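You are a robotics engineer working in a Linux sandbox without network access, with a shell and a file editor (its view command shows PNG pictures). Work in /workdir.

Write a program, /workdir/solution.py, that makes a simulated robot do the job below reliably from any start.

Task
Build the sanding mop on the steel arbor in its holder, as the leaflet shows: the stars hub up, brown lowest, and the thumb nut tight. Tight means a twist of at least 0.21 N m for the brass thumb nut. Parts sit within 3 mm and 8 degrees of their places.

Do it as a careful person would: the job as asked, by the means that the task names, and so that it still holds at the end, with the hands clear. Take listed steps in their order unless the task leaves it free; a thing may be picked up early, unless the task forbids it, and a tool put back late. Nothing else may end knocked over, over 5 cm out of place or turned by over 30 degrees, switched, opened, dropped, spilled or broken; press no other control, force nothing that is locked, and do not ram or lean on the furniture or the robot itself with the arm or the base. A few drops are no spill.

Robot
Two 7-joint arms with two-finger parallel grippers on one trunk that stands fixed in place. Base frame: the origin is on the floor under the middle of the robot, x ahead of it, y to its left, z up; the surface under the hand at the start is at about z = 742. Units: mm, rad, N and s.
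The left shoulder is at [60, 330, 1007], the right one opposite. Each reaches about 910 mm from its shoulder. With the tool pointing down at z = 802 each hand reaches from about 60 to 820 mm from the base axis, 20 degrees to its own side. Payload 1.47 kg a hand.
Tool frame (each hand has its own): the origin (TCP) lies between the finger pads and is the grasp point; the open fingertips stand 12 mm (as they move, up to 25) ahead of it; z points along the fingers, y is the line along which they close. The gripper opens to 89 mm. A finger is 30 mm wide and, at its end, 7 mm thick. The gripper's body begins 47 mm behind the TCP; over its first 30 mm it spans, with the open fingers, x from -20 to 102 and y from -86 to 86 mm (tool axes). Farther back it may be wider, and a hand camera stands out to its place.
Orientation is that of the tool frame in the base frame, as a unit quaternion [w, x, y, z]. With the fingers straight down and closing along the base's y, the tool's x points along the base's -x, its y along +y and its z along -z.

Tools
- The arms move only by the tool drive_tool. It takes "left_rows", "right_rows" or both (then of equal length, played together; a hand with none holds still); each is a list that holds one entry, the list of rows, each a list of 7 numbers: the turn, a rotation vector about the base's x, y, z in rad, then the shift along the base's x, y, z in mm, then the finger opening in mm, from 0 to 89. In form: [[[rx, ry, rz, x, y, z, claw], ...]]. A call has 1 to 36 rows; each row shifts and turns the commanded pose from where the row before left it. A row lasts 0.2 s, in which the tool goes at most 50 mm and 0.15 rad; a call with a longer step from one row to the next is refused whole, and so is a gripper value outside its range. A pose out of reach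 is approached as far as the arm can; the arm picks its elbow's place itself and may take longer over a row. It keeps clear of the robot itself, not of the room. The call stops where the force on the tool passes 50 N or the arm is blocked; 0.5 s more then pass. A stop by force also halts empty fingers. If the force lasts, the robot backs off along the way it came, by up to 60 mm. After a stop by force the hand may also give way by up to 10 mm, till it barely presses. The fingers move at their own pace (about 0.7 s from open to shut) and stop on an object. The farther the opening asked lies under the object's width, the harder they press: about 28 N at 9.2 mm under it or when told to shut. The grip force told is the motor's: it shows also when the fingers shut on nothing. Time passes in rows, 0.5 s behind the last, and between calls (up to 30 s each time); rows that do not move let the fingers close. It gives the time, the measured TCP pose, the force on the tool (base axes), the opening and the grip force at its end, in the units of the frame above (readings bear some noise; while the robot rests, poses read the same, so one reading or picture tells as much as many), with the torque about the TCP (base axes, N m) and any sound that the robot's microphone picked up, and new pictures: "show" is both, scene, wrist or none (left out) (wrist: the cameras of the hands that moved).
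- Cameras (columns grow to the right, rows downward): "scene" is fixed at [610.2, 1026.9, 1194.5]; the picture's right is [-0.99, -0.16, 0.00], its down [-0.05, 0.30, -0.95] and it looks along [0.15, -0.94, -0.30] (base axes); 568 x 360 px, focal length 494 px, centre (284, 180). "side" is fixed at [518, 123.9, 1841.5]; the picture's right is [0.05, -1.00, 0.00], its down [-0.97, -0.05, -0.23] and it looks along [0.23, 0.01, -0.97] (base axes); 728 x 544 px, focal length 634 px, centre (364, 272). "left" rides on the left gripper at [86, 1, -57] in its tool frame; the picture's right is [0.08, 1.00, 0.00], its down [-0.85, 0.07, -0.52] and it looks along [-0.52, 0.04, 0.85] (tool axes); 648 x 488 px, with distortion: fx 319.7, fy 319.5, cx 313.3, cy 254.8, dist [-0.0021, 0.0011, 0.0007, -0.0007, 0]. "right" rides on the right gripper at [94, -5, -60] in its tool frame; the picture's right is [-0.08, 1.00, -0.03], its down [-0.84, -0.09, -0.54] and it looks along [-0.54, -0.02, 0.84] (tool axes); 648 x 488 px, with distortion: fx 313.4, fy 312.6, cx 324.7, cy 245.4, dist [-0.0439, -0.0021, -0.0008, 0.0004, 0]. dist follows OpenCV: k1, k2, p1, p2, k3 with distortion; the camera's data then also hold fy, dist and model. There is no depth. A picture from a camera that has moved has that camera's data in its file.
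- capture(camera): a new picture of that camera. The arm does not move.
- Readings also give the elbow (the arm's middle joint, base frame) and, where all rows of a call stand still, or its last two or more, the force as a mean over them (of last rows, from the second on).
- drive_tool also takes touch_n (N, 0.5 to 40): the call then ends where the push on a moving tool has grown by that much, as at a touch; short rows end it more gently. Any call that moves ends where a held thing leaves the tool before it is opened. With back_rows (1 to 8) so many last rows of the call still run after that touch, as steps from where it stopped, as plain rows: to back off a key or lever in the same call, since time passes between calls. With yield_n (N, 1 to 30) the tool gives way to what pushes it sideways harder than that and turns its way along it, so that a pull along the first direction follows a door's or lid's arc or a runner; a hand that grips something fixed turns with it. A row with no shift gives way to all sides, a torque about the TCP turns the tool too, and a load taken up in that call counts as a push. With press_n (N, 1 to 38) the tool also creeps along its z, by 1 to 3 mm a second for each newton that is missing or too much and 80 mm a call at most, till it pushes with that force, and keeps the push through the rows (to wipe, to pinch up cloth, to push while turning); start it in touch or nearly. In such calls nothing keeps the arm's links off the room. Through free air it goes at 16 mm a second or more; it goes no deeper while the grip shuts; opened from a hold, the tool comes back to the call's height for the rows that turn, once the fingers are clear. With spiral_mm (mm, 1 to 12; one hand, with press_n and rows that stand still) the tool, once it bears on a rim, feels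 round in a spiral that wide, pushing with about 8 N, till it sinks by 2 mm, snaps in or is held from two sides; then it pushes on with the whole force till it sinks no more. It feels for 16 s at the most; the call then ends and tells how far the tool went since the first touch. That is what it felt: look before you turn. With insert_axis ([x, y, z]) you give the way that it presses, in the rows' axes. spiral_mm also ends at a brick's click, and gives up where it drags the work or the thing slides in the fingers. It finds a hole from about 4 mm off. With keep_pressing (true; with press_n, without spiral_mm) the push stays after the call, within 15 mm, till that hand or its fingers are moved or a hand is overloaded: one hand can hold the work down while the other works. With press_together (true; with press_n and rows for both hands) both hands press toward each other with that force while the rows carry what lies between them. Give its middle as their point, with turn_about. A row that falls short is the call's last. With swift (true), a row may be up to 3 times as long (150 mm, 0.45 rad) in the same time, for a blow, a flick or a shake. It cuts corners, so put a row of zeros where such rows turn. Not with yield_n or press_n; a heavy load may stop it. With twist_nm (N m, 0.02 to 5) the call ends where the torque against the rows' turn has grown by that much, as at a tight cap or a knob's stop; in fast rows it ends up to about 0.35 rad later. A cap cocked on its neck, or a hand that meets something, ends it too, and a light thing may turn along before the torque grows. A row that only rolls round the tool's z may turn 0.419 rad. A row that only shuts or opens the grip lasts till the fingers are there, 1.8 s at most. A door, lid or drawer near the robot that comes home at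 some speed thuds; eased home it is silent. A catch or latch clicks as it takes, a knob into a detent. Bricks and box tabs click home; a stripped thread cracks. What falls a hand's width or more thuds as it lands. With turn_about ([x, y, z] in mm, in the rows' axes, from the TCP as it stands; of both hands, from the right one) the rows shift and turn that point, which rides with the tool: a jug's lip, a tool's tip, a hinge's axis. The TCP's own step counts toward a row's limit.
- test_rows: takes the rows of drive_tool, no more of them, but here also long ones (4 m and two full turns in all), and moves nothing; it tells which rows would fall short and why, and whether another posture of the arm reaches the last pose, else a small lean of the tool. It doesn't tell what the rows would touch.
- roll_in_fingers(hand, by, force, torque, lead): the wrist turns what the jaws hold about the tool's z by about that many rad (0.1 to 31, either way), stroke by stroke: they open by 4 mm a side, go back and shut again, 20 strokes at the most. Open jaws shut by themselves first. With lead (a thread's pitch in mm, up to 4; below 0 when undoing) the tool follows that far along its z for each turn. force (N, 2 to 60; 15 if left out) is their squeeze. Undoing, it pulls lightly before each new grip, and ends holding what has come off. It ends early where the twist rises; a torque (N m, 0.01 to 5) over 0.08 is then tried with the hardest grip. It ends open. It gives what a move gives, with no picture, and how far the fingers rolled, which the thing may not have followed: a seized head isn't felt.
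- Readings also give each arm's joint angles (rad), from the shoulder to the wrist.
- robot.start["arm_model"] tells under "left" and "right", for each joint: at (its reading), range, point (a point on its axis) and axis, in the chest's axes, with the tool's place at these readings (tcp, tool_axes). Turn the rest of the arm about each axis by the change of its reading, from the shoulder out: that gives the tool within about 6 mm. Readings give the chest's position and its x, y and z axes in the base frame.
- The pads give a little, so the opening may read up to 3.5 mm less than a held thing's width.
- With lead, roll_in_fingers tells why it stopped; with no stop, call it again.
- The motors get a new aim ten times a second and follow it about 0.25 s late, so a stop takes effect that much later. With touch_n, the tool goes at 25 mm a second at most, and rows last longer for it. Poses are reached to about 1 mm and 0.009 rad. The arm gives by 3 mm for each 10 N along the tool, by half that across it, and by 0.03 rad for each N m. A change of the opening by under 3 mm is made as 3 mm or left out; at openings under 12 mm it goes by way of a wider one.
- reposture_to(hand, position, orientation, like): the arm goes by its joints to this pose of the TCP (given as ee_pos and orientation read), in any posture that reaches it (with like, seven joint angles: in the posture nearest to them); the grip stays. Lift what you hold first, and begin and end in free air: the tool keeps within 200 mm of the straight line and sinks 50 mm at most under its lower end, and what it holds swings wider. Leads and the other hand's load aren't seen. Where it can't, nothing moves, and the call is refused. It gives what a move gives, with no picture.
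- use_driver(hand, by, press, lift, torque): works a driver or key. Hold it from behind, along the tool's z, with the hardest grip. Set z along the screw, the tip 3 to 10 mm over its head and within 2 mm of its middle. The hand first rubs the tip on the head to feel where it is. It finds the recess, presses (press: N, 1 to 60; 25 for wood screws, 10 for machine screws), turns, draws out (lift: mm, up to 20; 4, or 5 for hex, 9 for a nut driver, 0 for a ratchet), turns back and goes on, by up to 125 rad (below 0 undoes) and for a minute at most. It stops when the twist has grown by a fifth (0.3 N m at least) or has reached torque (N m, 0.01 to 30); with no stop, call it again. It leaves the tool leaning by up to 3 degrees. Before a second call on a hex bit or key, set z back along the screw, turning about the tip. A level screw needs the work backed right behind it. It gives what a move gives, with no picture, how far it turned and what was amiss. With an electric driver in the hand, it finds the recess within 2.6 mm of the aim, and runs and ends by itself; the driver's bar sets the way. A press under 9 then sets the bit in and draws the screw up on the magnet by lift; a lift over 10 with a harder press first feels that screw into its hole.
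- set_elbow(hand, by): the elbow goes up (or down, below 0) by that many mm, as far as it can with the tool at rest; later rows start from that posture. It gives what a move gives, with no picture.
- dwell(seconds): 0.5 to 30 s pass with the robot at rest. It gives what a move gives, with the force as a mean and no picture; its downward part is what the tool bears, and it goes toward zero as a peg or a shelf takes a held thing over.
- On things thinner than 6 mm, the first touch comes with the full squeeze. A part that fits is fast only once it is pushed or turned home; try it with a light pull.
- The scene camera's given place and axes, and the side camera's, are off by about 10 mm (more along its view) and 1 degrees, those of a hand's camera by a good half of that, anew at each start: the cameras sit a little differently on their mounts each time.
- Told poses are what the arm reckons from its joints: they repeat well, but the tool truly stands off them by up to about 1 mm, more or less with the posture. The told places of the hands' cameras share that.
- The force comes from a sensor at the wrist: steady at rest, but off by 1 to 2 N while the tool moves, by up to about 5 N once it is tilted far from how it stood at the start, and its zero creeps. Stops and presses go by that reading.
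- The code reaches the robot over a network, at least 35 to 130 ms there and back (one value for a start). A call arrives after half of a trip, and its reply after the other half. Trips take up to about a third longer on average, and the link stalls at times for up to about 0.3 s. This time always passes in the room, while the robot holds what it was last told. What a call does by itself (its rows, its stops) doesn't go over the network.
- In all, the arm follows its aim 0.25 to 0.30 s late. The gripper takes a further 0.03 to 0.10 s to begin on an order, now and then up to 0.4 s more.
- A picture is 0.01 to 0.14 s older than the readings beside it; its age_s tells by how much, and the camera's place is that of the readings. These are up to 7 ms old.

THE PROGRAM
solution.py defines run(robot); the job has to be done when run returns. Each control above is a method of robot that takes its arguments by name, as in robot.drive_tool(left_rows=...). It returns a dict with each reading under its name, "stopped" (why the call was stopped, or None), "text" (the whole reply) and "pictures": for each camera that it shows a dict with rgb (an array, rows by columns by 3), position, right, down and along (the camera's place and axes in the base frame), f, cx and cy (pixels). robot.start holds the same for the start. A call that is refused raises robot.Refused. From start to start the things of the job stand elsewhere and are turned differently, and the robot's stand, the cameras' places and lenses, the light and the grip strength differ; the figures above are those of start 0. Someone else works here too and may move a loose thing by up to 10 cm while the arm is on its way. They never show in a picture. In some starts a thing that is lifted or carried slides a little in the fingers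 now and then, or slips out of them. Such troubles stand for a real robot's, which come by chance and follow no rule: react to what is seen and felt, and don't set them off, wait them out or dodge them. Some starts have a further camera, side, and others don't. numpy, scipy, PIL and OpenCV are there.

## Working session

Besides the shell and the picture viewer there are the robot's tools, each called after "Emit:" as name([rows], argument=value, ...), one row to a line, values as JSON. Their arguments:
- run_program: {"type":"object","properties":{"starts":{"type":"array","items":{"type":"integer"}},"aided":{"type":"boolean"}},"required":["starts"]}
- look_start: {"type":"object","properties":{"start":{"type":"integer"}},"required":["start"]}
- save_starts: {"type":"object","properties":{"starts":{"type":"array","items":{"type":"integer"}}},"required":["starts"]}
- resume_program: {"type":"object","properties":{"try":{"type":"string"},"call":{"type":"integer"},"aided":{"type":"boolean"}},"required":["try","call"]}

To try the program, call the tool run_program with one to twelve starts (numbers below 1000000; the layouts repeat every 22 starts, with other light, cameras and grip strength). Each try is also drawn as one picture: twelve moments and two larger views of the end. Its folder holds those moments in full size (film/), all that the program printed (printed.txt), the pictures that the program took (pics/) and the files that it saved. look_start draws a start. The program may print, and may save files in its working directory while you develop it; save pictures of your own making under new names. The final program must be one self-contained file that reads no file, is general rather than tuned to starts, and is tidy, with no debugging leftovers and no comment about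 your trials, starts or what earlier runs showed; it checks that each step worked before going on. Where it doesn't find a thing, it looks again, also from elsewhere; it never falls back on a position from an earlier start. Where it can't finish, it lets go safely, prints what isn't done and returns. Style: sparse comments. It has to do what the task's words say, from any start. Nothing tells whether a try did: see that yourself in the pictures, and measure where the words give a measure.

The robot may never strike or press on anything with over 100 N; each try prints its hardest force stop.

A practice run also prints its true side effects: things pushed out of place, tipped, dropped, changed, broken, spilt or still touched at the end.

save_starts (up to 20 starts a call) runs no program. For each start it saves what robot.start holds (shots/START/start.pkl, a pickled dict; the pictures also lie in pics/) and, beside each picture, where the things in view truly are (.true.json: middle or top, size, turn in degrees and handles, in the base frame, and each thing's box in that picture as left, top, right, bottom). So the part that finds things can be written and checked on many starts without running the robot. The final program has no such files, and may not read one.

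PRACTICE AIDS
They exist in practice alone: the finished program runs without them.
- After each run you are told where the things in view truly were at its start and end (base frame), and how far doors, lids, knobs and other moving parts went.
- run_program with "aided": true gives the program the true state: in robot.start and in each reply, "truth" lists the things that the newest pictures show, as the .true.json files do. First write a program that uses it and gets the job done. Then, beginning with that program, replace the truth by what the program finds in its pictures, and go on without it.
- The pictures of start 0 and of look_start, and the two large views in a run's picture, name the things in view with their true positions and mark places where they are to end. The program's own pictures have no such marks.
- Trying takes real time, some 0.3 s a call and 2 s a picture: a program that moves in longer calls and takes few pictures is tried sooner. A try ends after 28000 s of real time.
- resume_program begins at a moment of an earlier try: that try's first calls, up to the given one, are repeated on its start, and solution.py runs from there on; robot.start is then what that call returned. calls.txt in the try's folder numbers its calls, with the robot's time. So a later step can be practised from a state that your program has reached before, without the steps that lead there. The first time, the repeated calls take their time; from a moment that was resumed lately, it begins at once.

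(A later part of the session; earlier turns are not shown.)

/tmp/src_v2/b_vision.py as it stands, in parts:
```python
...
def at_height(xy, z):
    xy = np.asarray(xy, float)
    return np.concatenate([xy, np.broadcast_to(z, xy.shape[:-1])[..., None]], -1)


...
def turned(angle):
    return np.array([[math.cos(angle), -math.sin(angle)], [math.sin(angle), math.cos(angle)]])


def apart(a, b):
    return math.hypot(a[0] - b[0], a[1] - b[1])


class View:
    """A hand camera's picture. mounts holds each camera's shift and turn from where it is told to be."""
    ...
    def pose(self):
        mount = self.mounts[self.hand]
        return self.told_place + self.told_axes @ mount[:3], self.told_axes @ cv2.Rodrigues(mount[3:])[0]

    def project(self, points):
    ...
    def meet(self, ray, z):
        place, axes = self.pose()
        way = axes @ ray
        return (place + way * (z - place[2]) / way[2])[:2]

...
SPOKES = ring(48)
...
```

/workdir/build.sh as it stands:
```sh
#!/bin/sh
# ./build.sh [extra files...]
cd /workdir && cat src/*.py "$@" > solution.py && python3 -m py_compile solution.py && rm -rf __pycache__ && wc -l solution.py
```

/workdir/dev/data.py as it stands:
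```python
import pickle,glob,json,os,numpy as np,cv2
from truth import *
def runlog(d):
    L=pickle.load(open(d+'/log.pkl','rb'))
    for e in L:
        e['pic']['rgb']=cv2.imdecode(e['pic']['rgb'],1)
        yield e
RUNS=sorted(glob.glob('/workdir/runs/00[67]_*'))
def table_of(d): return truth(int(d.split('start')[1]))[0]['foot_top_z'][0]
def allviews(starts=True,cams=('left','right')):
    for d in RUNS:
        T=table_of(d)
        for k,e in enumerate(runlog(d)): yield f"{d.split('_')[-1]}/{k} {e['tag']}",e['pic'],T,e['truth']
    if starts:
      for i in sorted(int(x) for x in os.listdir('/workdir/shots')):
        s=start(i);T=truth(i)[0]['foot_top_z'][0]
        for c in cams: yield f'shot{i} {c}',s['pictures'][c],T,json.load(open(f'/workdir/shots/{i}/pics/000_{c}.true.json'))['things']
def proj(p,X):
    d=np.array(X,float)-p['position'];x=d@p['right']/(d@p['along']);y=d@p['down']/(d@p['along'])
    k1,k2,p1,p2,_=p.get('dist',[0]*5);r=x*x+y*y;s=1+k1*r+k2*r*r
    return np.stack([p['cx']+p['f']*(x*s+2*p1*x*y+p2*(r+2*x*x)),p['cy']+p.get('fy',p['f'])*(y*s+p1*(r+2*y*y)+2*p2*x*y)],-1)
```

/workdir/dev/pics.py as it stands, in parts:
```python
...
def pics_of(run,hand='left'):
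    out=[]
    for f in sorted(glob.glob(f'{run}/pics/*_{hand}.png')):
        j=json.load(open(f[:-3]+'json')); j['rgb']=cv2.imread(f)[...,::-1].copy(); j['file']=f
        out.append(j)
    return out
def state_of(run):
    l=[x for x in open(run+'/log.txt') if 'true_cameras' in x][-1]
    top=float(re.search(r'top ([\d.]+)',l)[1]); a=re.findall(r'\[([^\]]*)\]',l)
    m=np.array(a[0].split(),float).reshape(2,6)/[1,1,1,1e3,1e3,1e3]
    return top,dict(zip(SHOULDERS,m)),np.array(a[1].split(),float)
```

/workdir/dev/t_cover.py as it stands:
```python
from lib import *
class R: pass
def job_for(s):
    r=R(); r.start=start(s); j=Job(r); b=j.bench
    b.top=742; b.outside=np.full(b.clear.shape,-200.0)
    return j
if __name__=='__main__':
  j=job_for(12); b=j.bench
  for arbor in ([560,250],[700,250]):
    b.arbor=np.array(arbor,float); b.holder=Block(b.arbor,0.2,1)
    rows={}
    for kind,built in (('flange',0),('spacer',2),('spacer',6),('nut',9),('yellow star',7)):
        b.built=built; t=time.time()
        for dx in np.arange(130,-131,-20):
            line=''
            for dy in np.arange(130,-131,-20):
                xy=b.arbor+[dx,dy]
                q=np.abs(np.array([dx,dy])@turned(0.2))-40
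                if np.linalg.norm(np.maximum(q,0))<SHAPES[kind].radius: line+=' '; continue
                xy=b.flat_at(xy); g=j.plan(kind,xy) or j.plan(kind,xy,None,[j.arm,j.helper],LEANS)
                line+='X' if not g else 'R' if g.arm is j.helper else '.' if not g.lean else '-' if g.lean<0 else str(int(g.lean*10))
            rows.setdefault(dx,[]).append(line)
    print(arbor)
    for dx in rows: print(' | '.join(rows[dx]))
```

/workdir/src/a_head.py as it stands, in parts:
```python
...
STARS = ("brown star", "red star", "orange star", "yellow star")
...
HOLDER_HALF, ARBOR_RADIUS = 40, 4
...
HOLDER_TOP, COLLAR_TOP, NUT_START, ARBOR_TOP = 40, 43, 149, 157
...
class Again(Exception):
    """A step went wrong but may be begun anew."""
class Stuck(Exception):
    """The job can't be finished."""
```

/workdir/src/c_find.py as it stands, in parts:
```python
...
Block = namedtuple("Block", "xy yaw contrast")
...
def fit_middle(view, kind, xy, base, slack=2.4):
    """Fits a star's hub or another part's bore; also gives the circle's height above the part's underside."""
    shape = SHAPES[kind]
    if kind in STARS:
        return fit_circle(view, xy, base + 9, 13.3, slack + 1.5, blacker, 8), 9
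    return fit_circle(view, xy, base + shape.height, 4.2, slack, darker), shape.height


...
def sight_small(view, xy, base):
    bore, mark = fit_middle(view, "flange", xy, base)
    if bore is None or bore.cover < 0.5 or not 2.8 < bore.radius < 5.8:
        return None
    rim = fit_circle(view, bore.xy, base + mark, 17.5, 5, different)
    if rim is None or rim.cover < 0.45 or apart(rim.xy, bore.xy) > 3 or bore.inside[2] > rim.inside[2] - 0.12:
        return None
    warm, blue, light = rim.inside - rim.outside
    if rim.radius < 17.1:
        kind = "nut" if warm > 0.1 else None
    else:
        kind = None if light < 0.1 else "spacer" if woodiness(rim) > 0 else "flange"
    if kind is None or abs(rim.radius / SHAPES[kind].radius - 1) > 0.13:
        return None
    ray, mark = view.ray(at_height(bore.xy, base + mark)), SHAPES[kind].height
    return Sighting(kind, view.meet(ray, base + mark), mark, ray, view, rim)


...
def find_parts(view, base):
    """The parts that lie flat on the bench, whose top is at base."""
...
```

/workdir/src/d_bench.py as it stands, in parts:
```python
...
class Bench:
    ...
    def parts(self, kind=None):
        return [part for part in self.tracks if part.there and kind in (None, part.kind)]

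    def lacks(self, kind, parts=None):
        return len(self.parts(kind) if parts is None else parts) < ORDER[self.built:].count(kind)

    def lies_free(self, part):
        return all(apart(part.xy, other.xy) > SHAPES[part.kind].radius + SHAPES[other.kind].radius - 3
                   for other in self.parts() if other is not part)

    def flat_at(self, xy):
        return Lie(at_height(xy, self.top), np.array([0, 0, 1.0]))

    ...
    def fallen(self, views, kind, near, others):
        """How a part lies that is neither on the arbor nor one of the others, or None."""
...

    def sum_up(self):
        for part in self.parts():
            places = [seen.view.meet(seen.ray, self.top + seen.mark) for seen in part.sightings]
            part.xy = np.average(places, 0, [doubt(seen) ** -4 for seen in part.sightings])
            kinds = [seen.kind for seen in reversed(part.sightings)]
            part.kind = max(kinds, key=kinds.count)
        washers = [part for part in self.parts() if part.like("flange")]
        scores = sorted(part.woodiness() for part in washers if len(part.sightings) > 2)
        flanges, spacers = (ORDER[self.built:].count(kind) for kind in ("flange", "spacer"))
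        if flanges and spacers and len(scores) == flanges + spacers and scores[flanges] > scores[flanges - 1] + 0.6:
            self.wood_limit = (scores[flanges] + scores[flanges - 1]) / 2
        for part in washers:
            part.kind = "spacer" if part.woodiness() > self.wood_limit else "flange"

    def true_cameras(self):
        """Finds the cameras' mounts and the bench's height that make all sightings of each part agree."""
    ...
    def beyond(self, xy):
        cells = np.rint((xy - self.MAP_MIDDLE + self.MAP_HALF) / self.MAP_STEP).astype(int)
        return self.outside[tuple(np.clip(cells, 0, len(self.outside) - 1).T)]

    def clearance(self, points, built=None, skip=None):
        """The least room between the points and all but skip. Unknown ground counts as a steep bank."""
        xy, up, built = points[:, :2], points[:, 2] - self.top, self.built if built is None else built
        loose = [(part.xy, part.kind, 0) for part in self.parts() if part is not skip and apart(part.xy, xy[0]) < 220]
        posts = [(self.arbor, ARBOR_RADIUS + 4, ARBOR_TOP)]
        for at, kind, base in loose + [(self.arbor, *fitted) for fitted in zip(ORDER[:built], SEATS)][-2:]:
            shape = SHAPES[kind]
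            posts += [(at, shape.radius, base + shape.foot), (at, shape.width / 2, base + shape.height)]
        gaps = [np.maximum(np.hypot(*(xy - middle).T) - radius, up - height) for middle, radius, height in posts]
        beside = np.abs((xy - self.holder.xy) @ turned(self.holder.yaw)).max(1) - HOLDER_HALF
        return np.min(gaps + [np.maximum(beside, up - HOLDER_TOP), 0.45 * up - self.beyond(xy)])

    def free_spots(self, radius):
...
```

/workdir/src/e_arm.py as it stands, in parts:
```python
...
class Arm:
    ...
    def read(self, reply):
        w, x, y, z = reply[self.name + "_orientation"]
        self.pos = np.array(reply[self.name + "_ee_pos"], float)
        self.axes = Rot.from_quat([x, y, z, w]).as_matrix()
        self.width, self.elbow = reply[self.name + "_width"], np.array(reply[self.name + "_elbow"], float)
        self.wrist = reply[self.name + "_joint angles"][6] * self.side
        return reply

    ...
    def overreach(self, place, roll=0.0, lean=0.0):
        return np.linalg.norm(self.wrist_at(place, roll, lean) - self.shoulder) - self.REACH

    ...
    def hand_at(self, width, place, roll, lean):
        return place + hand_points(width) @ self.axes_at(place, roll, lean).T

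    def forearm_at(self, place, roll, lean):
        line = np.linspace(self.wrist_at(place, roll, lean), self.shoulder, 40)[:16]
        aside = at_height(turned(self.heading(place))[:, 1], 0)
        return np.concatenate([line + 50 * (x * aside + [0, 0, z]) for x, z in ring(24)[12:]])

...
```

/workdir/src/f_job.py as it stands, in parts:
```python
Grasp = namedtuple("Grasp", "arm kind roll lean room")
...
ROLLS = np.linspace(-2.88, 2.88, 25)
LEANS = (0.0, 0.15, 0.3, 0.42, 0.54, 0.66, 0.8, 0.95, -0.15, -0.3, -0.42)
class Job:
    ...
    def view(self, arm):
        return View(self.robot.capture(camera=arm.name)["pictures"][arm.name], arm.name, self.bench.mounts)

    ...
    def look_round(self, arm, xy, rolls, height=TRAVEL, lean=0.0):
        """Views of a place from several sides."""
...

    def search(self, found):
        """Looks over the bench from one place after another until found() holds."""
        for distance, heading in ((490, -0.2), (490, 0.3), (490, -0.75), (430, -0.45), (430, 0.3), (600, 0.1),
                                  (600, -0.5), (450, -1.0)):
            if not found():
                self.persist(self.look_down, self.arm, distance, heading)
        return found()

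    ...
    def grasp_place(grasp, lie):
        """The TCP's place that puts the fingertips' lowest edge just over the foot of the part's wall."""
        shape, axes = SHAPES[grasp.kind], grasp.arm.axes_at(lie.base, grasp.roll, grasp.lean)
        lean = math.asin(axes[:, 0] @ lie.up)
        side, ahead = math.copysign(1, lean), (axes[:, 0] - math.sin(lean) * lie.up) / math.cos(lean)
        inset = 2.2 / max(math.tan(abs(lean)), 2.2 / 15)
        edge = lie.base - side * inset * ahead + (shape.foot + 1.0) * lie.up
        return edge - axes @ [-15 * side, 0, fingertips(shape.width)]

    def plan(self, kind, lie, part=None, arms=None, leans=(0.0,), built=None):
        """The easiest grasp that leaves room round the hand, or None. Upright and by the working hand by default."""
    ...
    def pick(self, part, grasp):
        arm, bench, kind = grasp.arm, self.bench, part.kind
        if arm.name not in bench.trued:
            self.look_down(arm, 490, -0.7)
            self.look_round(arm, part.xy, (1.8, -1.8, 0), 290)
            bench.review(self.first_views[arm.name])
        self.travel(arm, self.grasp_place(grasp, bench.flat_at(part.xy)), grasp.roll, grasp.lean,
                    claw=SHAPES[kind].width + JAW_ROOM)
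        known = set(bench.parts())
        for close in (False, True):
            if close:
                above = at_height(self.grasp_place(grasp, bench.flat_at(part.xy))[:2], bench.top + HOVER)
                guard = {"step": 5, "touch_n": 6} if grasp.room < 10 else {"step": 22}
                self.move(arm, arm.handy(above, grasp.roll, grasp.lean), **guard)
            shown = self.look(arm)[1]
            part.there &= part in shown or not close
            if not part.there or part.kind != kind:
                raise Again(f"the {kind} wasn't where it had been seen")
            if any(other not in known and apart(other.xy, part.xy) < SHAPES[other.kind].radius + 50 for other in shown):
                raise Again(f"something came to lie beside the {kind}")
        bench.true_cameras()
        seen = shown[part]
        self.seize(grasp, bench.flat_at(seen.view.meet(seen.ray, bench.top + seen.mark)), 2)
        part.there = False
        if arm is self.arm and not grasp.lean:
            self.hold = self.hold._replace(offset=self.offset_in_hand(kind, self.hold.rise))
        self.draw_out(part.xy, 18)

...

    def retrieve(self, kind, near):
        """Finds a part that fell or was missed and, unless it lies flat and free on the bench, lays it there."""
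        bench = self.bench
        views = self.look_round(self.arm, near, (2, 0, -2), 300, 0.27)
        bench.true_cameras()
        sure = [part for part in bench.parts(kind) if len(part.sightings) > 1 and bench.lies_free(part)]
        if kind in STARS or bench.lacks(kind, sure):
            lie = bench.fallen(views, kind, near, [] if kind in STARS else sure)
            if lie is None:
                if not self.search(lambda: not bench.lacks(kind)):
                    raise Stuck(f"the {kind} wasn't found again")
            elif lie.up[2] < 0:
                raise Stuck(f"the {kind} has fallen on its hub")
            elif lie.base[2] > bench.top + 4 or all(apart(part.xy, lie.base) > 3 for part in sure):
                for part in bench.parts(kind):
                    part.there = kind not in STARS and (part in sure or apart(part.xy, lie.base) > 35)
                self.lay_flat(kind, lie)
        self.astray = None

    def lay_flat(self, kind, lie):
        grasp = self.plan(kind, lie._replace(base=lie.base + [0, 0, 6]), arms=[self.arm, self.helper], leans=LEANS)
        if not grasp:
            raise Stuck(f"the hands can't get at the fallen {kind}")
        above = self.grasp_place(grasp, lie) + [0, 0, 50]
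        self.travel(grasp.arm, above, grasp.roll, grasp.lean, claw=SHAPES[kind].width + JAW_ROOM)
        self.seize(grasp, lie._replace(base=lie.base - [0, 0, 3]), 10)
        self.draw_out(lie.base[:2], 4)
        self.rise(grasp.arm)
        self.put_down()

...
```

```bash
cd /workdir && ./build.sh dev/trace.py >/dev/null; cat dev/lib.py | head -20; cat > dev/t_2021.py <<'EOF'
from t_cover import *
j=job_for(19); b=j.bench; b.top=729.8; b.arbor=np.array([735.6,246.8]); b.holder=Block(b.arbor,math.radians(81),1)
lie=b.flat_at(np.array([701,137.0]))
for built in (0,9):
    print(built, j.plan('nut',lie,built=built), j.plan('nut',lie,None,[j.arm,j.helper],LEANS,built))
for arm in (j.arm,j.helper):
  for lean in (0,0.05,0.1,0.15,0.3,0.42,0.54,0.66,0.8,0.95,-0.15,-0.3,-0.42):
    out=[]
    for roll in ROLLS:
        g=Grasp(arm,'nut',roll,lean,0); pose=j.grasp_place(g,lie),roll,lean
        room=b.clearance(np.concatenate([arm.hand_at(30,*pose),arm.forearm_at(*pose)]),9)
        o=arm.overreach(*pose)
        if room>0 and o<12: out.append(f"r{roll:.2f}:{room:.0f}/{o:.1f}")
    print(arm.name,lean,*out)
EOF
cd dev && python3 t_2021.py
```

```text
import sys,time,glob; sys.path.insert(0,'/workdir/dev')
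from data import *
from mont import mont
exec(''.join(open(f).read() for f in sorted(glob.glob('/workdir/src/*.py'))))
np.set_printoptions(precision=2,suppress=True,linewidth=200)
KIND={'metal':'flange','wooden':'spacer','brass':'nut','brown':'brown star','red':'red star','orange':'orange star','yellow':'yellow star'}
def kind_of(t): return KIND.get(t['name'].split()[0])
def zero(): return {'left':np.zeros(6),'right':np.zeros(6)}
def crop(v,pic,xy,z,text,half=50,size=160):
    c=v.project(at_height(xy,z)); r=max(12,int(half/v.grain(xy,z)))
    im=cv2.getRectSubPix(pic['rgb'],(2*r,2*r),(float(c[0]),float(c[1])))[::-1,::-1,::-1]
    im=cv2.resize(im,(size,size),interpolation=cv2.INTER_CUBIC)
    for i,l in enumerate(text.split('\n')): cv2.putText(im,l,(2,11+12*i),0,0.38,(255,0,255),1)
    return im
0 Grasp(arm=<lib.Arm object at 0x7f7b9ff2f770>, kind='nut', roll=np.float64(-0.7199999999999998), lean=0.0, room=np.float64(14.1610021450714)) Grasp(arm=<lib.Arm object at 0x7f7b9ff2f770>, kind='nut', roll=np.float64(-0.7199999999999998), lean=0.0, room=np.float64(14.1610021450714))
9 Grasp(arm=<lib.Arm object at 0x7f7b9ff2f770>, kind='nut', roll=np.float64(-0.96), lean=0.0, room=np.float64(13.471595729897736)) Grasp(arm=<lib.Arm object at 0x7f7b9ff2f770>, kind='nut', roll=np.float64(-0.96), lean=0.0, room=np.float64(13.471595729897736))
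left 0 r-2.64:3/-38.6 r-2.40:7/-38.6 r-2.16:15/-38.6 r-1.92:13/-38.6 r-1.68:16/-38.6 r-1.44:15/-38.6 r-1.20:13/-38.6 r-0.96:13/-38.6 r-0.72:7/-38.6 r-0.48:2/-38.6 r0.00:2/-38.6 r0.48:3/-38.6 r0.72:6/-38.6 r2.40:7/-38.6 r2.64:3/-38.6
left 0.05 r-2.64:0/-26.5 r-2.40:4/-28.4 r-2.16:9/-30.9 r-1.92:8/-33.8 r-1.68:9/-37.0 r-1.44:9/-40.2 r-1.20:8/-43.4 r-0.96:7/-46.3 r-0.72:3/-48.7 r0.00:2/-52.1 r0.48:4/-50.5 r0.72:7/-48.7 r2.40:10/-28.4 r2.64:4/-26.5
left 0.1 r-2.40:0/-18.1 r-2.16:4/-23.0 r-1.92:3/-28.8 r-1.68:5/-35.1 r-1.44:4/-41.7 r-1.20:4/-48.0 r-0.96:4/-53.7 r-0.72:0/-58.6 r0.00:2/-65.3 r0.24:0/-64.5 r0.48:5/-62.2 r0.72:8/-58.6 r2.40:13/-18.1 r2.64:6/-14.3 r2.88:0/-11.9
left 0.15 r-2.16:2/-15.1 r0.00:2/-77.9 r0.24:1/-76.7 r0.48:7/-73.3 r0.72:9/-67.9 r2.40:16/-7.8 r2.64:7/-2.2 r2.88:1/1.3
left 0.3 r0.00:2/-107.3 r0.24:1/-105.2 r0.48:7/-99.2 r0.72:11/-89.4
left 0.42 r0.00:2/-131.4 r0.24:2/-128.7 r0.48:10/-120.5 r0.72:13/-107.1
left 0.54 r0.00:2/-152.8 r0.24:4/-149.5 r0.48:10/-139.6 r0.72:14/-123.0 r0.96:4/-100.4 r1.20:1/-73.0 r1.44:1/-42.7 r1.68:1/-11.5
left 0.66 r0.00:2/-169.9 r0.24:7/-166.5 r0.48:12/-155.6 r0.72:17/-136.5 r0.96:12/-109.5 r1.20:9/-76.6 r1.44:12/-40.0 r1.68:12/-2.4
left 0.8 r0.00:2/-183.3 r0.24:8/-180.5 r0.48:14/-169.8 r0.72:20/-148.6 r0.96:25/-117.3 r1.20:25/-78.4 r1.44:29/-35.2 r1.68:30/9.3
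left 0.95 r0.00:2/-188.4 r0.24:8/-188.1 r0.48:14/-179.6 r0.72:25/-157.1 r0.96:37/-121.8 r1.20:45/-77.4 r1.44:50/-27.9
left -0.15 r-2.88:1/-76.5 r-2.64:7/-72.9 r-2.40:10/-67.3 r-2.16:18/-60.0 r-1.92:29/-51.3 r-1.68:33/-41.9 r-1.44:32/-32.3 r-1.20:29/-22.9 r-0.96:24/-14.4 r-0.72:15/-7.3 r-0.48:6/-1.8 r-0.24:1/1.5 r0.00:2/2.7
left -0.3 r-2.88:1/-104.9 r-2.64:8/-98.5 r-2.40:11/-88.4 r-2.16:18/-75.2 r-1.92:30/-59.5 r-1.68:43/-42.5 r-1.44:43/-25.0 r-1.20:40/-8.1 r-0.96:29/7.3
left -0.42 r-2.88:2/-128.2 r-2.64:10/-119.5 r-2.40:13/-105.7 r-2.16:21/-87.4 r-1.92:33/-65.6 r-1.68:45/-41.8 r-1.44:47/-17.4 r-1.20:41/6.2
right 0
right 0.05
right 0.1
right 0.15
right 0.3
right 0.42 r-0.48:8/2.5 r-0.24:13/-5.6 r0.00:2/-8.3
right 0.54 r-0.72:3/-0.8 r-0.48:10/-17.2 r-0.24:14/-27.0 r0.00:6/-30.3 r0.24:1/-27.0 r0.48:1/-17.2 r0.72:1/-0.8
right 0.66 r-0.96:2/11.6 r-0.72:6/-15.0 r-0.48:11/-34.0 r-0.24:16/-45.0 r0.00:13/-48.5 r0.24:9/-45.0 r0.48:11/-34.0 r0.72:12/-15.0 r0.96:9/11.6
right 0.8 r-0.96:1/2.6 r-0.72:7/-28.2 r-0.48:13/-49.4 r-0.24:19/-60.5 r0.00:25/-63.7 r0.24:25/-60.5 r0.48:29/-49.4 r0.72:30/-28.2 r0.96:26/2.6
right 0.95 r-0.96:1/-3.5 r-0.72:7/-38.2 r-0.48:14/-60.7 r-0.24:24/-70.4 r0.00:36/-71.9 r0.24:45/-70.4 r0.48:49/-60.7 r0.72:50/-38.2 r0.96:46/-3.5
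right -0.15
right -0.3
right -0.42 r-2.88:31/-5.1 r-2.64:44/3.5 r2.64:7/3.5 r2.88:13/-5.1
```

```bash
cd /workdir && grep "= note" runs/020_start2021/log.txt | grep -o "[a-z][a-z]\[[-0-9, ]*\]" | sed 's/\([0-9]\)\([],]\)/x\2/g' | sort | uniq -c | awk '{printf "%s:%s%s  ", $1,$2,$3}'; echo; grep -n -B1 "= note" runs/020_start2021/log.txt | grep -B1 -E "nu\[" | grep -v -E "nu\[(69|70)., 13.\][^n]*$" | grep -B1 note | cut -c1-200;  grep -n -B1 -E "nu\[.*nu\[" runs/020_start2021/log.txt | cut -c1-200
```

```text
10:br[53x,-x]  1:br[53x,1x]  3:br[53x,x]  3:fl[61x,12x]  9:fl[64x,10x]  1:fl[64x,11x]  1:fl[65x,10x]  1:fl[65x,9x]  3:fl[82x,11x]  14:fl[83x,10x]  4:fl[83x,11x]  2:nu[69x,13x]  2:nu[69x,14x]  23:nu[70x,13x]  1:nu[75x,19x]  3:or[61x,38x]  1:or[80x,35x]  2:or[80x,36x]  15:or[81x,36x]  3:re[60x,12x]  1:re[79x,-7x]  4:re[80x,-8x]  1:re[80x,-9x]  2:sp[57x,26x]  1:sp[57x,27x]  28:sp[58x,26x]  3:sp[60x,17x]  1:sp[66x,37x]  16:sp[66x,38x]  1:sp[67x,38x]  1:sp[83x,26x]  1:sp[83x,27x]  1:sp[84x,27x]  1:sp[85x,26x]  8:sp[85x,27x]  3:ye[61x,38x]  1:ye[75x,47x]  1:ye[75x,48x]  2:ye[75x,49x]  13:ye[76x,49x]  
6-  #4 capture left
7:  = note . -> {or[802, 357] re[791, -76] br[533, 7] ye[751, 477] fl[643, 106] fl[821, 112] sp[837, 269] nu[693, 140] sp[580, 265] sp[662, 378]} 
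--
12-  #6 capture left
13:  = note . -> {or[802, 367] br[531, 13] ye[750, 488] fl[821, 119] sp[838, 278] sp[661, 388] nu[692, 148] fl[642, 113] sp[578, 274]} 
--
36- = true_cameras -> None top 732.03 [  3.56   0.01 -11.83   1.89  -8.26  -9.6    0.     0.     0.     0.     0.     0.  ] arbor [730.18 248.65] wood -0.06
41: = note . -> {or[815, 366] ye[761, 492] fl[836, 109] sp[582, 266] sp[853, 273] sp[668, 386]} 
--
156-   #82 capture left
157:   = note . -> {re[805, -86] fl[835, 110] nu[755, 194]} 
```

```bash
cd /workdir && cat dev/pics.py | head -20; ls runs/020_start2021/pics | head -5; ls runs/020_start2021/pics | wc -l; grep -c "" runs/020_start2021/calls.txt; grep capture runs/020_start2021/calls.txt | grep -n "^82 "; ls runs/020_start2021/pics | grep -e 082 -e 026 -e 025
```

```text
from lib import *
import re
def pics_of(run,hand='left'):
    out=[]
    for f in sorted(glob.glob(f'{run}/pics/*_{hand}.png')):
        j=json.load(open(f[:-3]+'json')); j['rgb']=cv2.imread(f)[...,::-1].copy(); j['file']=f
        out.append(j)
    return out
def state_of(run):
    l=[x for x in open(run+'/log.txt') if 'true_cameras' in x][-1]
    top=float(re.search(r'top ([\d.]+)',l)[1]); a=re.findall(r'\[([^\]]*)\]',l)
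    m=np.array(a[0].split(),float).reshape(2,6)/[1,1,1,1e3,1e3,1e3]
    return top,dict(zip(SHOULDERS,m)),np.array(a[1].split(),float)
000_left.json
000_left.png
000_right.json
000_right.png
000_scene.json
144
231
26:82 132.8 s capture
025_left.json
025_left.png
```

```bash
cd /workdir/dev && cat > t_ph.py <<'EOF'
from pics import *
run='../runs/020_start2021'
top,m,arb=state_of(run)
P=pics_of(run)
for p in P[22:30]:
    v=View(p,'left',m)
    F=find_parts(v,top)
    for s in F:
        if s.kind=='nut' and s.xy[0]>740:
            print(p['file'],s.xy,s.rim,v.bench,v.pose()[0])
            im=p['rgb'][...,::-1].copy(); c=v.project(at_height(s.xy+15*SPOKES,top+12))
            for q in c[::4]: cv2.circle(im,tuple(map(int,q)),1,(255,0,255),-1)
            cv2.imwrite('/tmp/ph.png',im)
EOF
python3 t_ph.py
```

```text
../runs/020_start2021/pics/102_left.png [755.44 193.71] Circle(xy=array([755.25, 198.45]), radius=np.float64(16.34277106848148), cover=np.float64(0.4791666666666667), inside=array([ 0.09, -0.29,  4.13], dtype=float32), outside=array([-0.17, -0.15,  4.29], dtype=float32)) [-0.16 -0.15  4.52] [ 817.41  -91.13 1045.28]
```

View /tmp/ph.png

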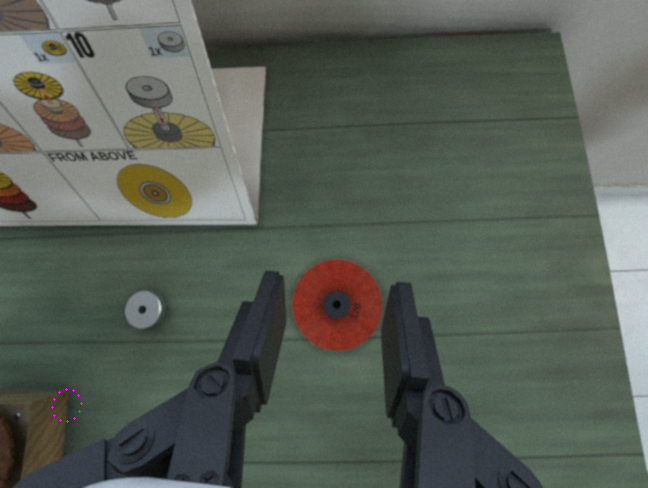

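```bash
cd /workdir && cat > dev/ed.py <<'EOF'
def sub(path, old, new):
    path = "/workdir/src/" + path
    s = open(path).read()
    assert s.count(old) == 1, (path, old, s.count(old))
    open(path, "w").write(s.replace(old, new))
def between(path, first, after, new):
    path = "/workdir/src/" + path
    s = open(path).read()
    a = s.index(first); b = s.index(after, a)
    open(path, "w").write(s[:a] + new + s[b:])
EOF
cd dev && python3 - <<'EOF'
from ed import *
sub("d_bench.py", '''            part.kind = max(kinds, key=kinds.count)
''', '''            part.kind = max(kinds, key=kinds.count)
            part.there = self.holder is None or self.beside_holder(part.xy) > 7
''')
sub("d_bench.py", '''    def sum_up(self):
''', '''    def beside_holder(self, xy):
        return np.abs((xy - self.holder.xy) @ turned(self.holder.yaw)).max(-1) - HOLDER_HALF

    def sum_up(self):
''')
sub("d_bench.py", '''        beside = np.abs((xy - self.holder.xy) @ turned(self.holder.yaw)).max(1) - HOLDER_HALF
        return np.min(gaps + [np.maximum(beside, up - HOLDER_TOP), 0.45 * up - self.beyond(xy)])
''', '''        return np.min(gaps + [np.maximum(self.beside_holder(xy), up - HOLDER_TOP), 0.45 * up - self.beyond(xy)])
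''')
sub("f_job.py", "(shape.foot + 1.0) * lie.up", "(shape.foot + 1.8) * lie.up")
between("f_job.py", "    def retrieve(self, kind, near):", "            elif lie.up[2] < 0:", '''    def retrieve(self, kind, near):
        """Finds a part that fell or was missed and, unless it lies flat and free on the bench, lays it there."""
        bench, views = self.bench, self.look_closely(near)
        found = self.search(lambda: not bench.lacks(kind))
        bench.true_cameras()
        far = [part for part in bench.parts(kind) if apart(part.xy, near) > 220]
        sure = [part for part in bench.parts(kind) if part in far or len(part.sightings) > 1 and bench.lies_free(part)]
        if bench.lacks(kind, far if kind in STARS else sure):
            lie = bench.fallen(views, kind, near, [] if kind in STARS else sure)
            if lie is None:
                if not found:
                    raise Stuck(f"the {kind} wasn't found again")
''')
sub("f_job.py", '''    def search(self, found):
''', '''    def look_closely(self, xy):
        return self.look_round(self.arm, xy, (2, 0, -2), 300, 0.27)

    def search(self, found):
''')
sub("f_job.py", '''            if not grasp:
                raise Stuck(f"the hands can't get at the {kind}")
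            self.pick(part, grasp)
''', '''            if not grasp:
                around = [other for other in self.bench.parts() if apart(other.xy, part.xy) < 130]
                self.look_closely(part.xy)
                for other in around:
                    other.there &= len(other.sightings) > 1
                raise Again(f"the hands can't get at the {kind}")
            self.pick(part, grasp)
''')
EOF
cd .. && ./build.sh dev/trace.py
```

```text
1232 solution.py
```

```bash
cd /workdir && cat > dev/t_notes.py <<'EOF'
import re,glob,sys,math,collections
for f in sorted(sum([glob.glob(f'runs/{p}_start*/log.txt') for p in sys.argv[1:]],[])):
    C=[]; n=0
    for l in open(f):
        m=re.search(r'#(\d+) capture',l)
        if m: n=int(m[1])
        if '= note' in l:
            for k,x,y in re.findall(r'(\w\w)\[(-?\d+), (-?\d+)\]',l):
                p=(int(x),int(y))
                for c in C:
                    if math.dist(c[0],p)<24: c[0]=p; c[1].append((k,n)); break
                else: C.append([p,[(k,n)]])
    out=[]
    for p,ks in C:
        cnt=collections.Counter(k for k,_ in ks)
        if len(ks)==1: out.append(f'once {ks[0]} {p}')
        elif len(cnt)>1: out.append(f'mixed {dict(cnt)} {p}')
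    if out: print(f[5:-8],*out,sep='; ')
EOF
python3 dev/t_notes.py 010 015 020
```

```text
010_start12; mixed {'nu': 1, 'fl': 1} (701, 282); once ('sp', 63) (523, 290)
010_start14; once ('nu', 144) (589, 342)
010_start15; mixed {'fl': 4, 'sp': 10} (573, 516)
010_start19; mixed {'sp': 28, 'fl': 1} (582, 267); mixed {'fl': 2, 'sp': 12} (852, 274); mixed {'or': 3, 'ye': 3} (615, 384)
010_start2; mixed {'sp': 14, 'fl': 1} (688, 406); once ('or', 14) (431, 262); once ('fl', 14) (675, 272); once ('nu', 14) (577, 417); once ('sp', 14) (693, 417); once ('nu', 19) (507, 118)
010_start20; mixed {'fl': 1, 'sp': 16} (714, 178); once ('ye', 8) (590, 111)
010_start7; mixed {'re': 17, 'sp': 3} (515, -70); once ('sp', 141) (431, 40)
010_start8; once ('nu', 202) (222, 437)
015_start1012; once ('br', 9) (847, -137); once ('nu', 9) (891, -69)
015_start1015; once ('nu', 34) (464, 518)
015_start1016; once ('nu', 19) (776, 178)
015_start1017; once ('sp', 86) (418, 174)
015_start1018; once ('fl', 35) (712, 482); once ('nu', 154) (240, 173)
015_start1024; mixed {'br': 3, 'or': 3} (613, 543)
015_start1029; once ('sp', 84) (514, 619)
020_start2004; once ('nu', 8) (414, 275); mixed {'fl': 1, 'sp': 14} (448, 138); once ('nu', 129) (208, 481)
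020_start2009; mixed {'re': 15, 'sp': 9} (514, -70); mixed {'nu': 32, 'fl': 1} (670, 190); once ('nu', 236) (851, 308)
020_start2010; once ('ye', 7) (569, 285); once ('nu', 17) (885, 557)
020_start2011; once ('nu', 4) (640, 346)
020_start2014; mixed {'br': 14, 'or': 3} (659, 545)
020_start2016; once ('ye', 7) (635, 295)
020_start2017; mixed {'sp': 13, 'fl': 1} (572, 516)
020_start2019; mixed {'fl': 3, 'sp': 14} (717, 247); mixed {'fl': 1, 'sp': 7} (738, -138); mixed {'nu': 1, 'ye': 3} (631, 14); once ('br', 123) (626, 365)
020_start2021; once ('nu', 82) (755, 194); mixed {'re': 3, 'fl': 3} (616, 126); mixed {'or': 3, 'ye': 3} (617, 382)
020_start2022; once ('ye', 7) (598, 100); once ('fl', 9) (630, 164)
```

```bash
cd /workdir/dev && nproc && cat > t_ph2.py <<'EOF'
from pics import *
import multiprocessing as mp, pickle
cv2.setNumThreads(1)
def one(run):
    try: top,m,arb=state_of(run)
    except Exception: return []
    out=[]
    for p in pics_of(run):
        v=View(p,'left',m)
        for s in find_parts(v,top):
            b=None if s.kind in STARS else fit_middle(v,'flange',s.view.meet(s.ray,top+10),top)[0]
            out.append(dict(run=run,file=p['file'],kind=s.kind,xy=s.xy,rim=tuple(s.rim),bore=b and tuple(b),bench=v.bench,dist=np.linalg.norm(s.ray),arb=arb,px=v.project(at_height(s.xy,top+10))))
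    for o in out: o['n']=sum(apart(o['xy'],q['xy'])<5 and q['kind'][-4:]==o['kind'][-4:] for q in out)
    return out
if __name__=='__main__':
    runs=sorted(sum([glob.glob(f'../runs/{p}_start*') for p in ('010','015','020')],[]))
    with mp.Pool() as P: R=sum(P.map(one,runs,1),[])
    pickle.dump(R,open('/tmp/sight.pkl','wb')); print(len(R))
EOF
time OMP_NUM_THREADS=1 timeout 570 python3 t_ph2.py
```

```text
2
7379
real	4m11.545s
user	7m51.043s
sys	0m6.716s
```

```bash
cd /workdir/dev && cat > t_ph3.py <<'EOF'
import pickle,numpy as np,math
np.set_printoptions(precision=2,suppress=True,linewidth=200)
R=pickle.load(open('/tmp/sight.pkl','rb'))
def feat(o):
    r,b=o['rim'],o['bore']
    return np.r_[r[1],r[2],r[3]-r[4],(b[1],b[2],math.dist(b[0],r[0]),b[3][2]-r[3][2]) if b else [np.nan]*4]
print('radius cover warm blue light | bore r, cover, off, dark')
for k in ('nut','flange','spacer','brown star','yellow star'):
    A=np.array([feat(o) for o in R if o['kind']==k and o['n']>2])
    print(k,len(A)); print(np.nanpercentile(A,[0.5,3,50,97,99.5],axis=0))
    for o in R:
        if o['kind']==k and o['n']<=1: print('  ',o['run'][8:],o['file'][-12:-9],np.round(o['xy']),round(math.dist(o['xy'],o['arb'])),round(o['dist']),feat(o))
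EOF
python3 t_ph3.py 2>/dev/null
```

```text
radius cover warm blue light | bore r, cover, off, dark
nut 1184
[[14.21  0.54  0.22 -1.18 -0.25  2.93  0.56  0.05 -2.52]
 [14.28  0.58  0.26 -1.1  -0.2   3.2   0.89  0.11 -2.09]
 [14.79  1.    0.46 -0.78  0.11  4.    1.    0.88 -1.31]
 [15.25  1.    0.57 -0.44  0.9   4.36  1.    1.75 -0.68]
 [15.91  1.    0.62 -0.21  1.06  4.45  1.    2.43 -0.5 ]]
   010_start15 176 [183. 544.] 388 540 [15.19  0.58  0.1  -0.01  0.02  3.02  0.71  1.73 -0.76]
   010_start19 293 [755. 212.] 42 268 [15.64  0.52  0.31  0.    0.1   2.95  0.62  1.88 -0.42]
   010_start44 087 [618.  38.] 136 293 [13.44  0.5   0.11 -0.14 -0.16  3.77  0.62  0.47 -0.61]
   010_start9 203 [644. 263.] 54 352 [15.97  0.5   0.34 -0.13 -0.39  3.88  0.6   2.86 -0.34]
   015_start1013 131 [697. 219.] 37 270 [16.89  0.46  0.34 -0.2  -0.02  3.02  0.69  2.4  -0.4 ]
   015_start1015 052 [546. 513.] 235 95 [14.04  0.5   0.4  -0.03 -0.22  3.69  0.46  1.26 -0.49]
   015_start1017 076 [222. 269.] 353 506 [15.63  0.48  0.11  0.12 -0.59  5.07  0.62  1.87 -0.13]
   015_start1017 103 [219. 386.] 377 528 [14.63  0.5   0.11  0.05 -0.26  3.42  0.79  1.11 -1.16]
   015_start1017 133 [606. 310.] 58 388 [15.08  0.54  0.12 -0.03 -0.43  4.58  0.69  1.12 -0.3 ]
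   015_start1018 185 [240. 173.] 413 357 [15.04  0.46  0.15  0.15  0.16  3.75  0.56  2.3  -0.9 ]
   015_start1028 045 [543. 391.] 74 455 [14.82  0.48  0.38 -0.17  0.12  3.69  0.62  0.61 -0.28]
   015_start1028 133 [610. 302.] 40 264 [16.4   0.52  0.35 -0.13 -0.05  4.57  0.65  2.66 -0.45]
   015_start1029 014 [755. 593.] 267 364 [15.06  0.48  0.19  0.05  0.35  3.26  0.69  2.56 -0.31]
   020_start2004 010 [399. 262.] 167 574 [15.47  0.54  0.49 -0.42 -0.07  3.51  0.58  1.73 -0.49]
   020_start2004 021 [425. 551.] 278 427 [14.1   0.46  0.35  0.   -0.19  4.36  0.69  0.88 -0.19]
   020_start2009 272 [851. 308.] 370 338 [15.26  0.48  0.17  0.11  0.49  2.81  0.71  2.12 -0.56]
   020_start2010 095 [231. 464.] 388 547 [15.58  0.5   0.15 -0.06  0.13  4.31  0.67  1.95 -1.07]
   020_start2011 172 [590. 270.] 62 403 [15.85  0.5   0.56 -0.06 -0.66  4.87  0.48  2.54 -0.46]
   020_start2014 022 [299. 330.] 361 517 [14.85  0.46  0.11  0.08  0.04  3.55  0.58  0.84 -0.86]
   020_start2017 061 [507. 565.] 132 538 [15.34  0.5   0.15  0.16  0.34   nan   nan   nan   nan]
   020_start2019 210 [236. 271.] 387 569 [15.38  0.46  0.14 -0.    0.15  3.82  0.62  1.31 -1.64]
   020_start2019 236 [633. 232.] 43 274 [15.59  0.48  0.27 -0.1  -0.17  3.58  0.6   2.33 -0.38]
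   020_start2021 102 [755. 194.] 57 424 [16.34  0.48  0.26 -0.14 -0.16  4.27  0.71  2.83 -0.15]
   020_start2021 156 [750. 197.] 52 356 [15.61  0.46  0.27 -0.08 -0.04  3.43  0.85  2.67 -0.4 ]
   020_start2022 042 [650. 406.] 284 391 [14.78  0.5   0.18  0.   -0.29  4.49  0.48  0.68 -0.51]
   020_start2022 044 [776. 302.] 251 311 [16.58  0.46  0.18  0.16 -0.08  3.96  0.77  2.44 -0.23]
   020_start2022 120 [230. 234.] 382 531 [15.59  0.52  0.14 -0.    0.15  3.69  0.58  2.88 -1.51]
   020_start2022 188 [771. 300.] 246 328 [15.06  0.54  0.21  0.13  0.46  4.11  0.71  0.88 -0.26]
   020_start2023 000 [780.  53.] 377 717 [14.53  1.    0.34 -0.48  0.12  3.71  1.    0.84 -0.88]
flange 1405
[[18.4   0.52  0.03 -0.03  0.16  2.96  0.54  0.05 -2.3 ]
 [18.54  0.56  0.07  0.01  0.23  3.13  0.81  0.1  -2.06]
 [18.9   1.    0.2   0.16  0.51  3.98  1.    0.66 -1.22]
 [19.29  1.    0.3   0.3   1.12  4.23  1.    1.25 -0.7 ]
 [19.48  1.    0.34  0.41  1.57  4.32  1.    1.75 -0.56]]
   010_start12 009 [700. 280.] 94 591 [17.22  0.56  0.11  0.06  0.13  3.08  0.71  2.83 -0.48]
   010_start15 048 [422. 426.] 136 161 [18.95  1.    0.2   0.05  0.3   4.2   1.    0.68 -1.13]
   015_start1018 045 [712. 482.] 152 167 [18.6   0.65  0.12  0.25  0.68  3.96  1.    0.32 -1.87]
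   015_start1018 094 [435. 464.] 152 217 [17.13  0.48  0.37 -0.16  0.53  3.42  0.58  2.52 -1.79]
   015_start1023 046 [477.  91.] 113 317 [17.94  0.54  0.32 -0.1   0.38  3.2   0.83  1.8  -0.41]
   020_start2011 000 [700. 258.] 91 570 [18.56  0.52  0.27 -0.06  0.53  3.11  1.    1.27 -0.44]
   020_start2014 214 [680. 333.] 38 257 [17.59  0.5   0.42 -0.17  0.13  4.95  0.5   2.54 -0.37]
   020_start2017 063 [572. 515.] 74 583 [19.21  0.71  0.3  -0.1   0.46  3.75  0.6   0.42 -1.15]
   020_start2022 011 [628. 166.] 50 535 [18.01  0.5   0.35 -0.05  0.15  4.93  0.58  0.8  -0.42]
spacer 2160
[[19.36  0.52  0.21 -0.24  0.32  3.06  0.54  0.06 -1.88]
 [19.55  0.6   0.24 -0.21  0.4   3.24  0.94  0.12 -1.75]
 [19.8   1.    0.34 -0.1   0.61  4.01  1.    0.49 -1.02]
 [20.15  1.    0.43  0.02  0.81  4.22  1.    0.96 -0.57]
 [20.27  1.    0.46  0.04  0.88  4.28  1.    1.18 -0.47]]
   010_start12 079 [523. 290.] 154 306 [19.89  1.    0.27 -0.07  0.51  3.73  1.    0.06 -1.35]
   010_start21 199 [623. 359.] 35 258 [20.32  0.48  0.29 -0.04  0.15  2.95  0.67  0.32 -0.47]
   010_start7 168 [431.  40.] 134 142 [19.88  1.    0.42  0.01  0.72  4.2   1.    0.53 -0.95]
   015_start1015 046 [595. 480.] 200 259 [19.89  0.5   0.29 -0.02  0.17  4.2   0.56  0.94 -0.58]
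   015_start1017 107 [417. 174.] 180 174 [19.79  0.69  0.39 -0.03  0.56  4.2   1.    0.74 -1.2 ]
   015_start1024 194 [457. 353.] 202 246 [20.43  0.65  0.23  0.01  0.32  4.04  0.65  2.09 -1.31]
   015_start1029 105 [514. 619.] 239 135 [19.56  1.    0.37 -0.14  0.58  4.2   1.    0.18 -1.53]
   020_start2010 144 [741. 349.] 171 168 [19.51  1.    0.36 -0.18  0.59  4.04  1.    0.33 -1.55]
   020_start2017 122 [577. 469.] 33 273 [19.94  0.46  0.34 -0.07  0.11  4.01  0.54  2.04 -0.77]
   020_start2022 024 [421. 153.] 177 440 [20.12  0.58  0.22  0.14  0.39  3.81  0.81  1.9  -0.78]
brown star 455
[[43.81  0.48  0.46 -0.65 -0.72   nan   nan   nan   nan]
 [44.14  0.54  0.5  -0.35 -0.64   nan   nan   nan   nan]
 [44.84  0.96  0.6  -0.08 -0.33   nan   nan   nan   nan]
 [45.38  1.    0.72  0.06 -0.11   nan   nan   nan   nan]
 [45.75  1.    0.84  0.08 -0.02   nan   nan   nan   nan]]
   015_start1013 220 [463. 271.] 215 405 [48.32  0.62  0.43 -0.84  0.05   nan   nan   nan   nan]
   015_start1024 048 [646. 548.] 184 168 [44.78  0.85  0.57 -0.2  -0.45   nan   nan   nan   nan]
   020_start2019 149 [626. 365.] 172 309 [48.01  0.62  0.28 -0.09  0.     nan   nan   nan   nan]
yellow star 855
[[44.9   0.48  0.21 -1.17  0.13   nan   nan   nan   nan]
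 [44.95  0.52  0.22 -1.04  0.29   nan   nan   nan   nan]
 [45.29  0.96  0.31 -0.83  0.51   nan   nan   nan   nan]
 [46.12  1.    0.42 -0.63  0.69   nan   nan   nan   nan]
 [47.23  1.    0.44 -0.59  0.72   nan   nan   nan   nan]]
   010_start20 010 [597. 112.] 16 549 [44.75  0.48  0.34 -0.11  0.46   nan   nan   nan   nan]
   020_start2009 281 [376. 172.] 205 399 [46.69  0.6   0.31 -0.87  0.11   nan   nan   nan   nan]
   020_start2022 008 [596. 110.] 17 524 [45.13  0.46  0.32 -0.02  0.38   nan   nan   nan   nan]
```

```bash
cd /workdir/dev && python3 - <<'EOF'
import pickle,numpy as np,math
R=pickle.load(open('/tmp/sight.pkl','rb'))
S=[o for o in R if o['bore'] and o['n']>2]
for lo,hi in ((0,200),(200,330),(330,500),(500,900)):
    a=np.array([o['rim'][2]+o['bore'][2] for o in S if lo<=o['dist']<hi]); print(lo,hi,len(a),[(t,int((a<t).sum())) for t in (1.2,1.35,1.4,1.5)])
print([(o['run'][8:],o['file'][-12:-9],o['kind'],round(o['rim'][2],2),round(o['bore'][2],2),np.round(o['px']).tolist()) for o in S if o['dist']<200 and o['rim'][2]+o['bore'][2]<1.35])
from ed import *
sub("c_find.py","""    if rim is None or rim.cover < 0.45 or apart(rim.xy, bore.xy) > 3 or bore.inside[2] > rim.inside[2] - 0.12:
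        return None
""","""    if rim is None or rim.cover < max(0.45, 1.35 - bore.cover):
        return None
    if apart(rim.xy, bore.xy) > 3 or bore.inside[2] > rim.inside[2] - 0.12:
        return None
""")
sub("f_job.py","part.there &= part in shown or not close\n","part.there &= part in shown or not close and len(part.sightings) > 1\n")
EOF
```

```text
0 200 568 [(1.2, 11), (1.35, 14), (1.4, 15), (1.5, 17)]
200 330 1897 [(1.2, 34), (1.35, 58), (1.4, 67), (1.5, 73)]
330 500 1658 [(1.2, 20), (1.35, 34), (1.4, 37), (1.5, 42)]
500 900 626 [(1.2, 4), (1.35, 8), (1.4, 9), (1.5, 10)]
[('010_start10', '123', 'spacer', np.float64(0.5), np.float64(0.5), [-3.0, 136.0]), ('010_start14', '159', 'flange', np.float64(0.58), np.float64(0.62), [446.0, 422.0]), ('010_start2', '165', 'flange', np.float64(0.54), np.float64(0.58), [4.0, 107.0]), ('010_start2', '236', 'nut', np.float64(0.56), np.float64(0.73), [470.0, 16.0]), ('010_start20', '031', 'spacer', np.float64(0.52), np.float64(0.52), [562.0, -1.0]), ('010_start7', '030', 'spacer', np.float64(0.5), np.float64(0.79), [18.0, 60.0]), ('010_start9', '121', 'nut', np.float64(0.56), np.float64(0.6), [190.0, 364.0]), ('015_start1013', '029', 'spacer', np.float64(0.52), np.float64(0.56), [646.0, 119.0]), ('015_start1015', '052', 'spacer', np.float64(0.46), np.float64(0.58), [645.0, 58.0]), ('015_start1015', '144', 'nut', np.float64(0.5), np.float64(0.54), [642.0, 329.0]), ('015_start1016', '032', 'flange', np.float64(0.6), np.float64(0.56), [415.0, 414.0]), ('015_start1030', '049', 'spacer', np.float64(0.48), np.float64(0.52), [655.0, 86.0]), ('020_start2004', '193', 'nut', np.float64(0.56), np.float64(0.62), [403.0, 7.0]), ('020_start2016', '051', 'spacer', np.float64(0.52), np.float64(0.58), [1.0, 312.0])]
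```

```bash
cd /workdir && ./build.sh dev/trace.py; python3 -c "print([(s, s%22) for s in range(2993,3014)])"
```

```text
1234 solution.py
[(2993, 1), (2994, 2), (2995, 3), (2996, 4), (2997, 5), (2998, 6), (2999, 7), (3000, 8), (3001, 9), (3002, 10), (3003, 11), (3004, 12), (3005, 13), (3006, 14), (3007, 15), (3008, 16), (3009, 17), (3010, 18), (3011, 19), (3012, 20), (3013, 21)]
```

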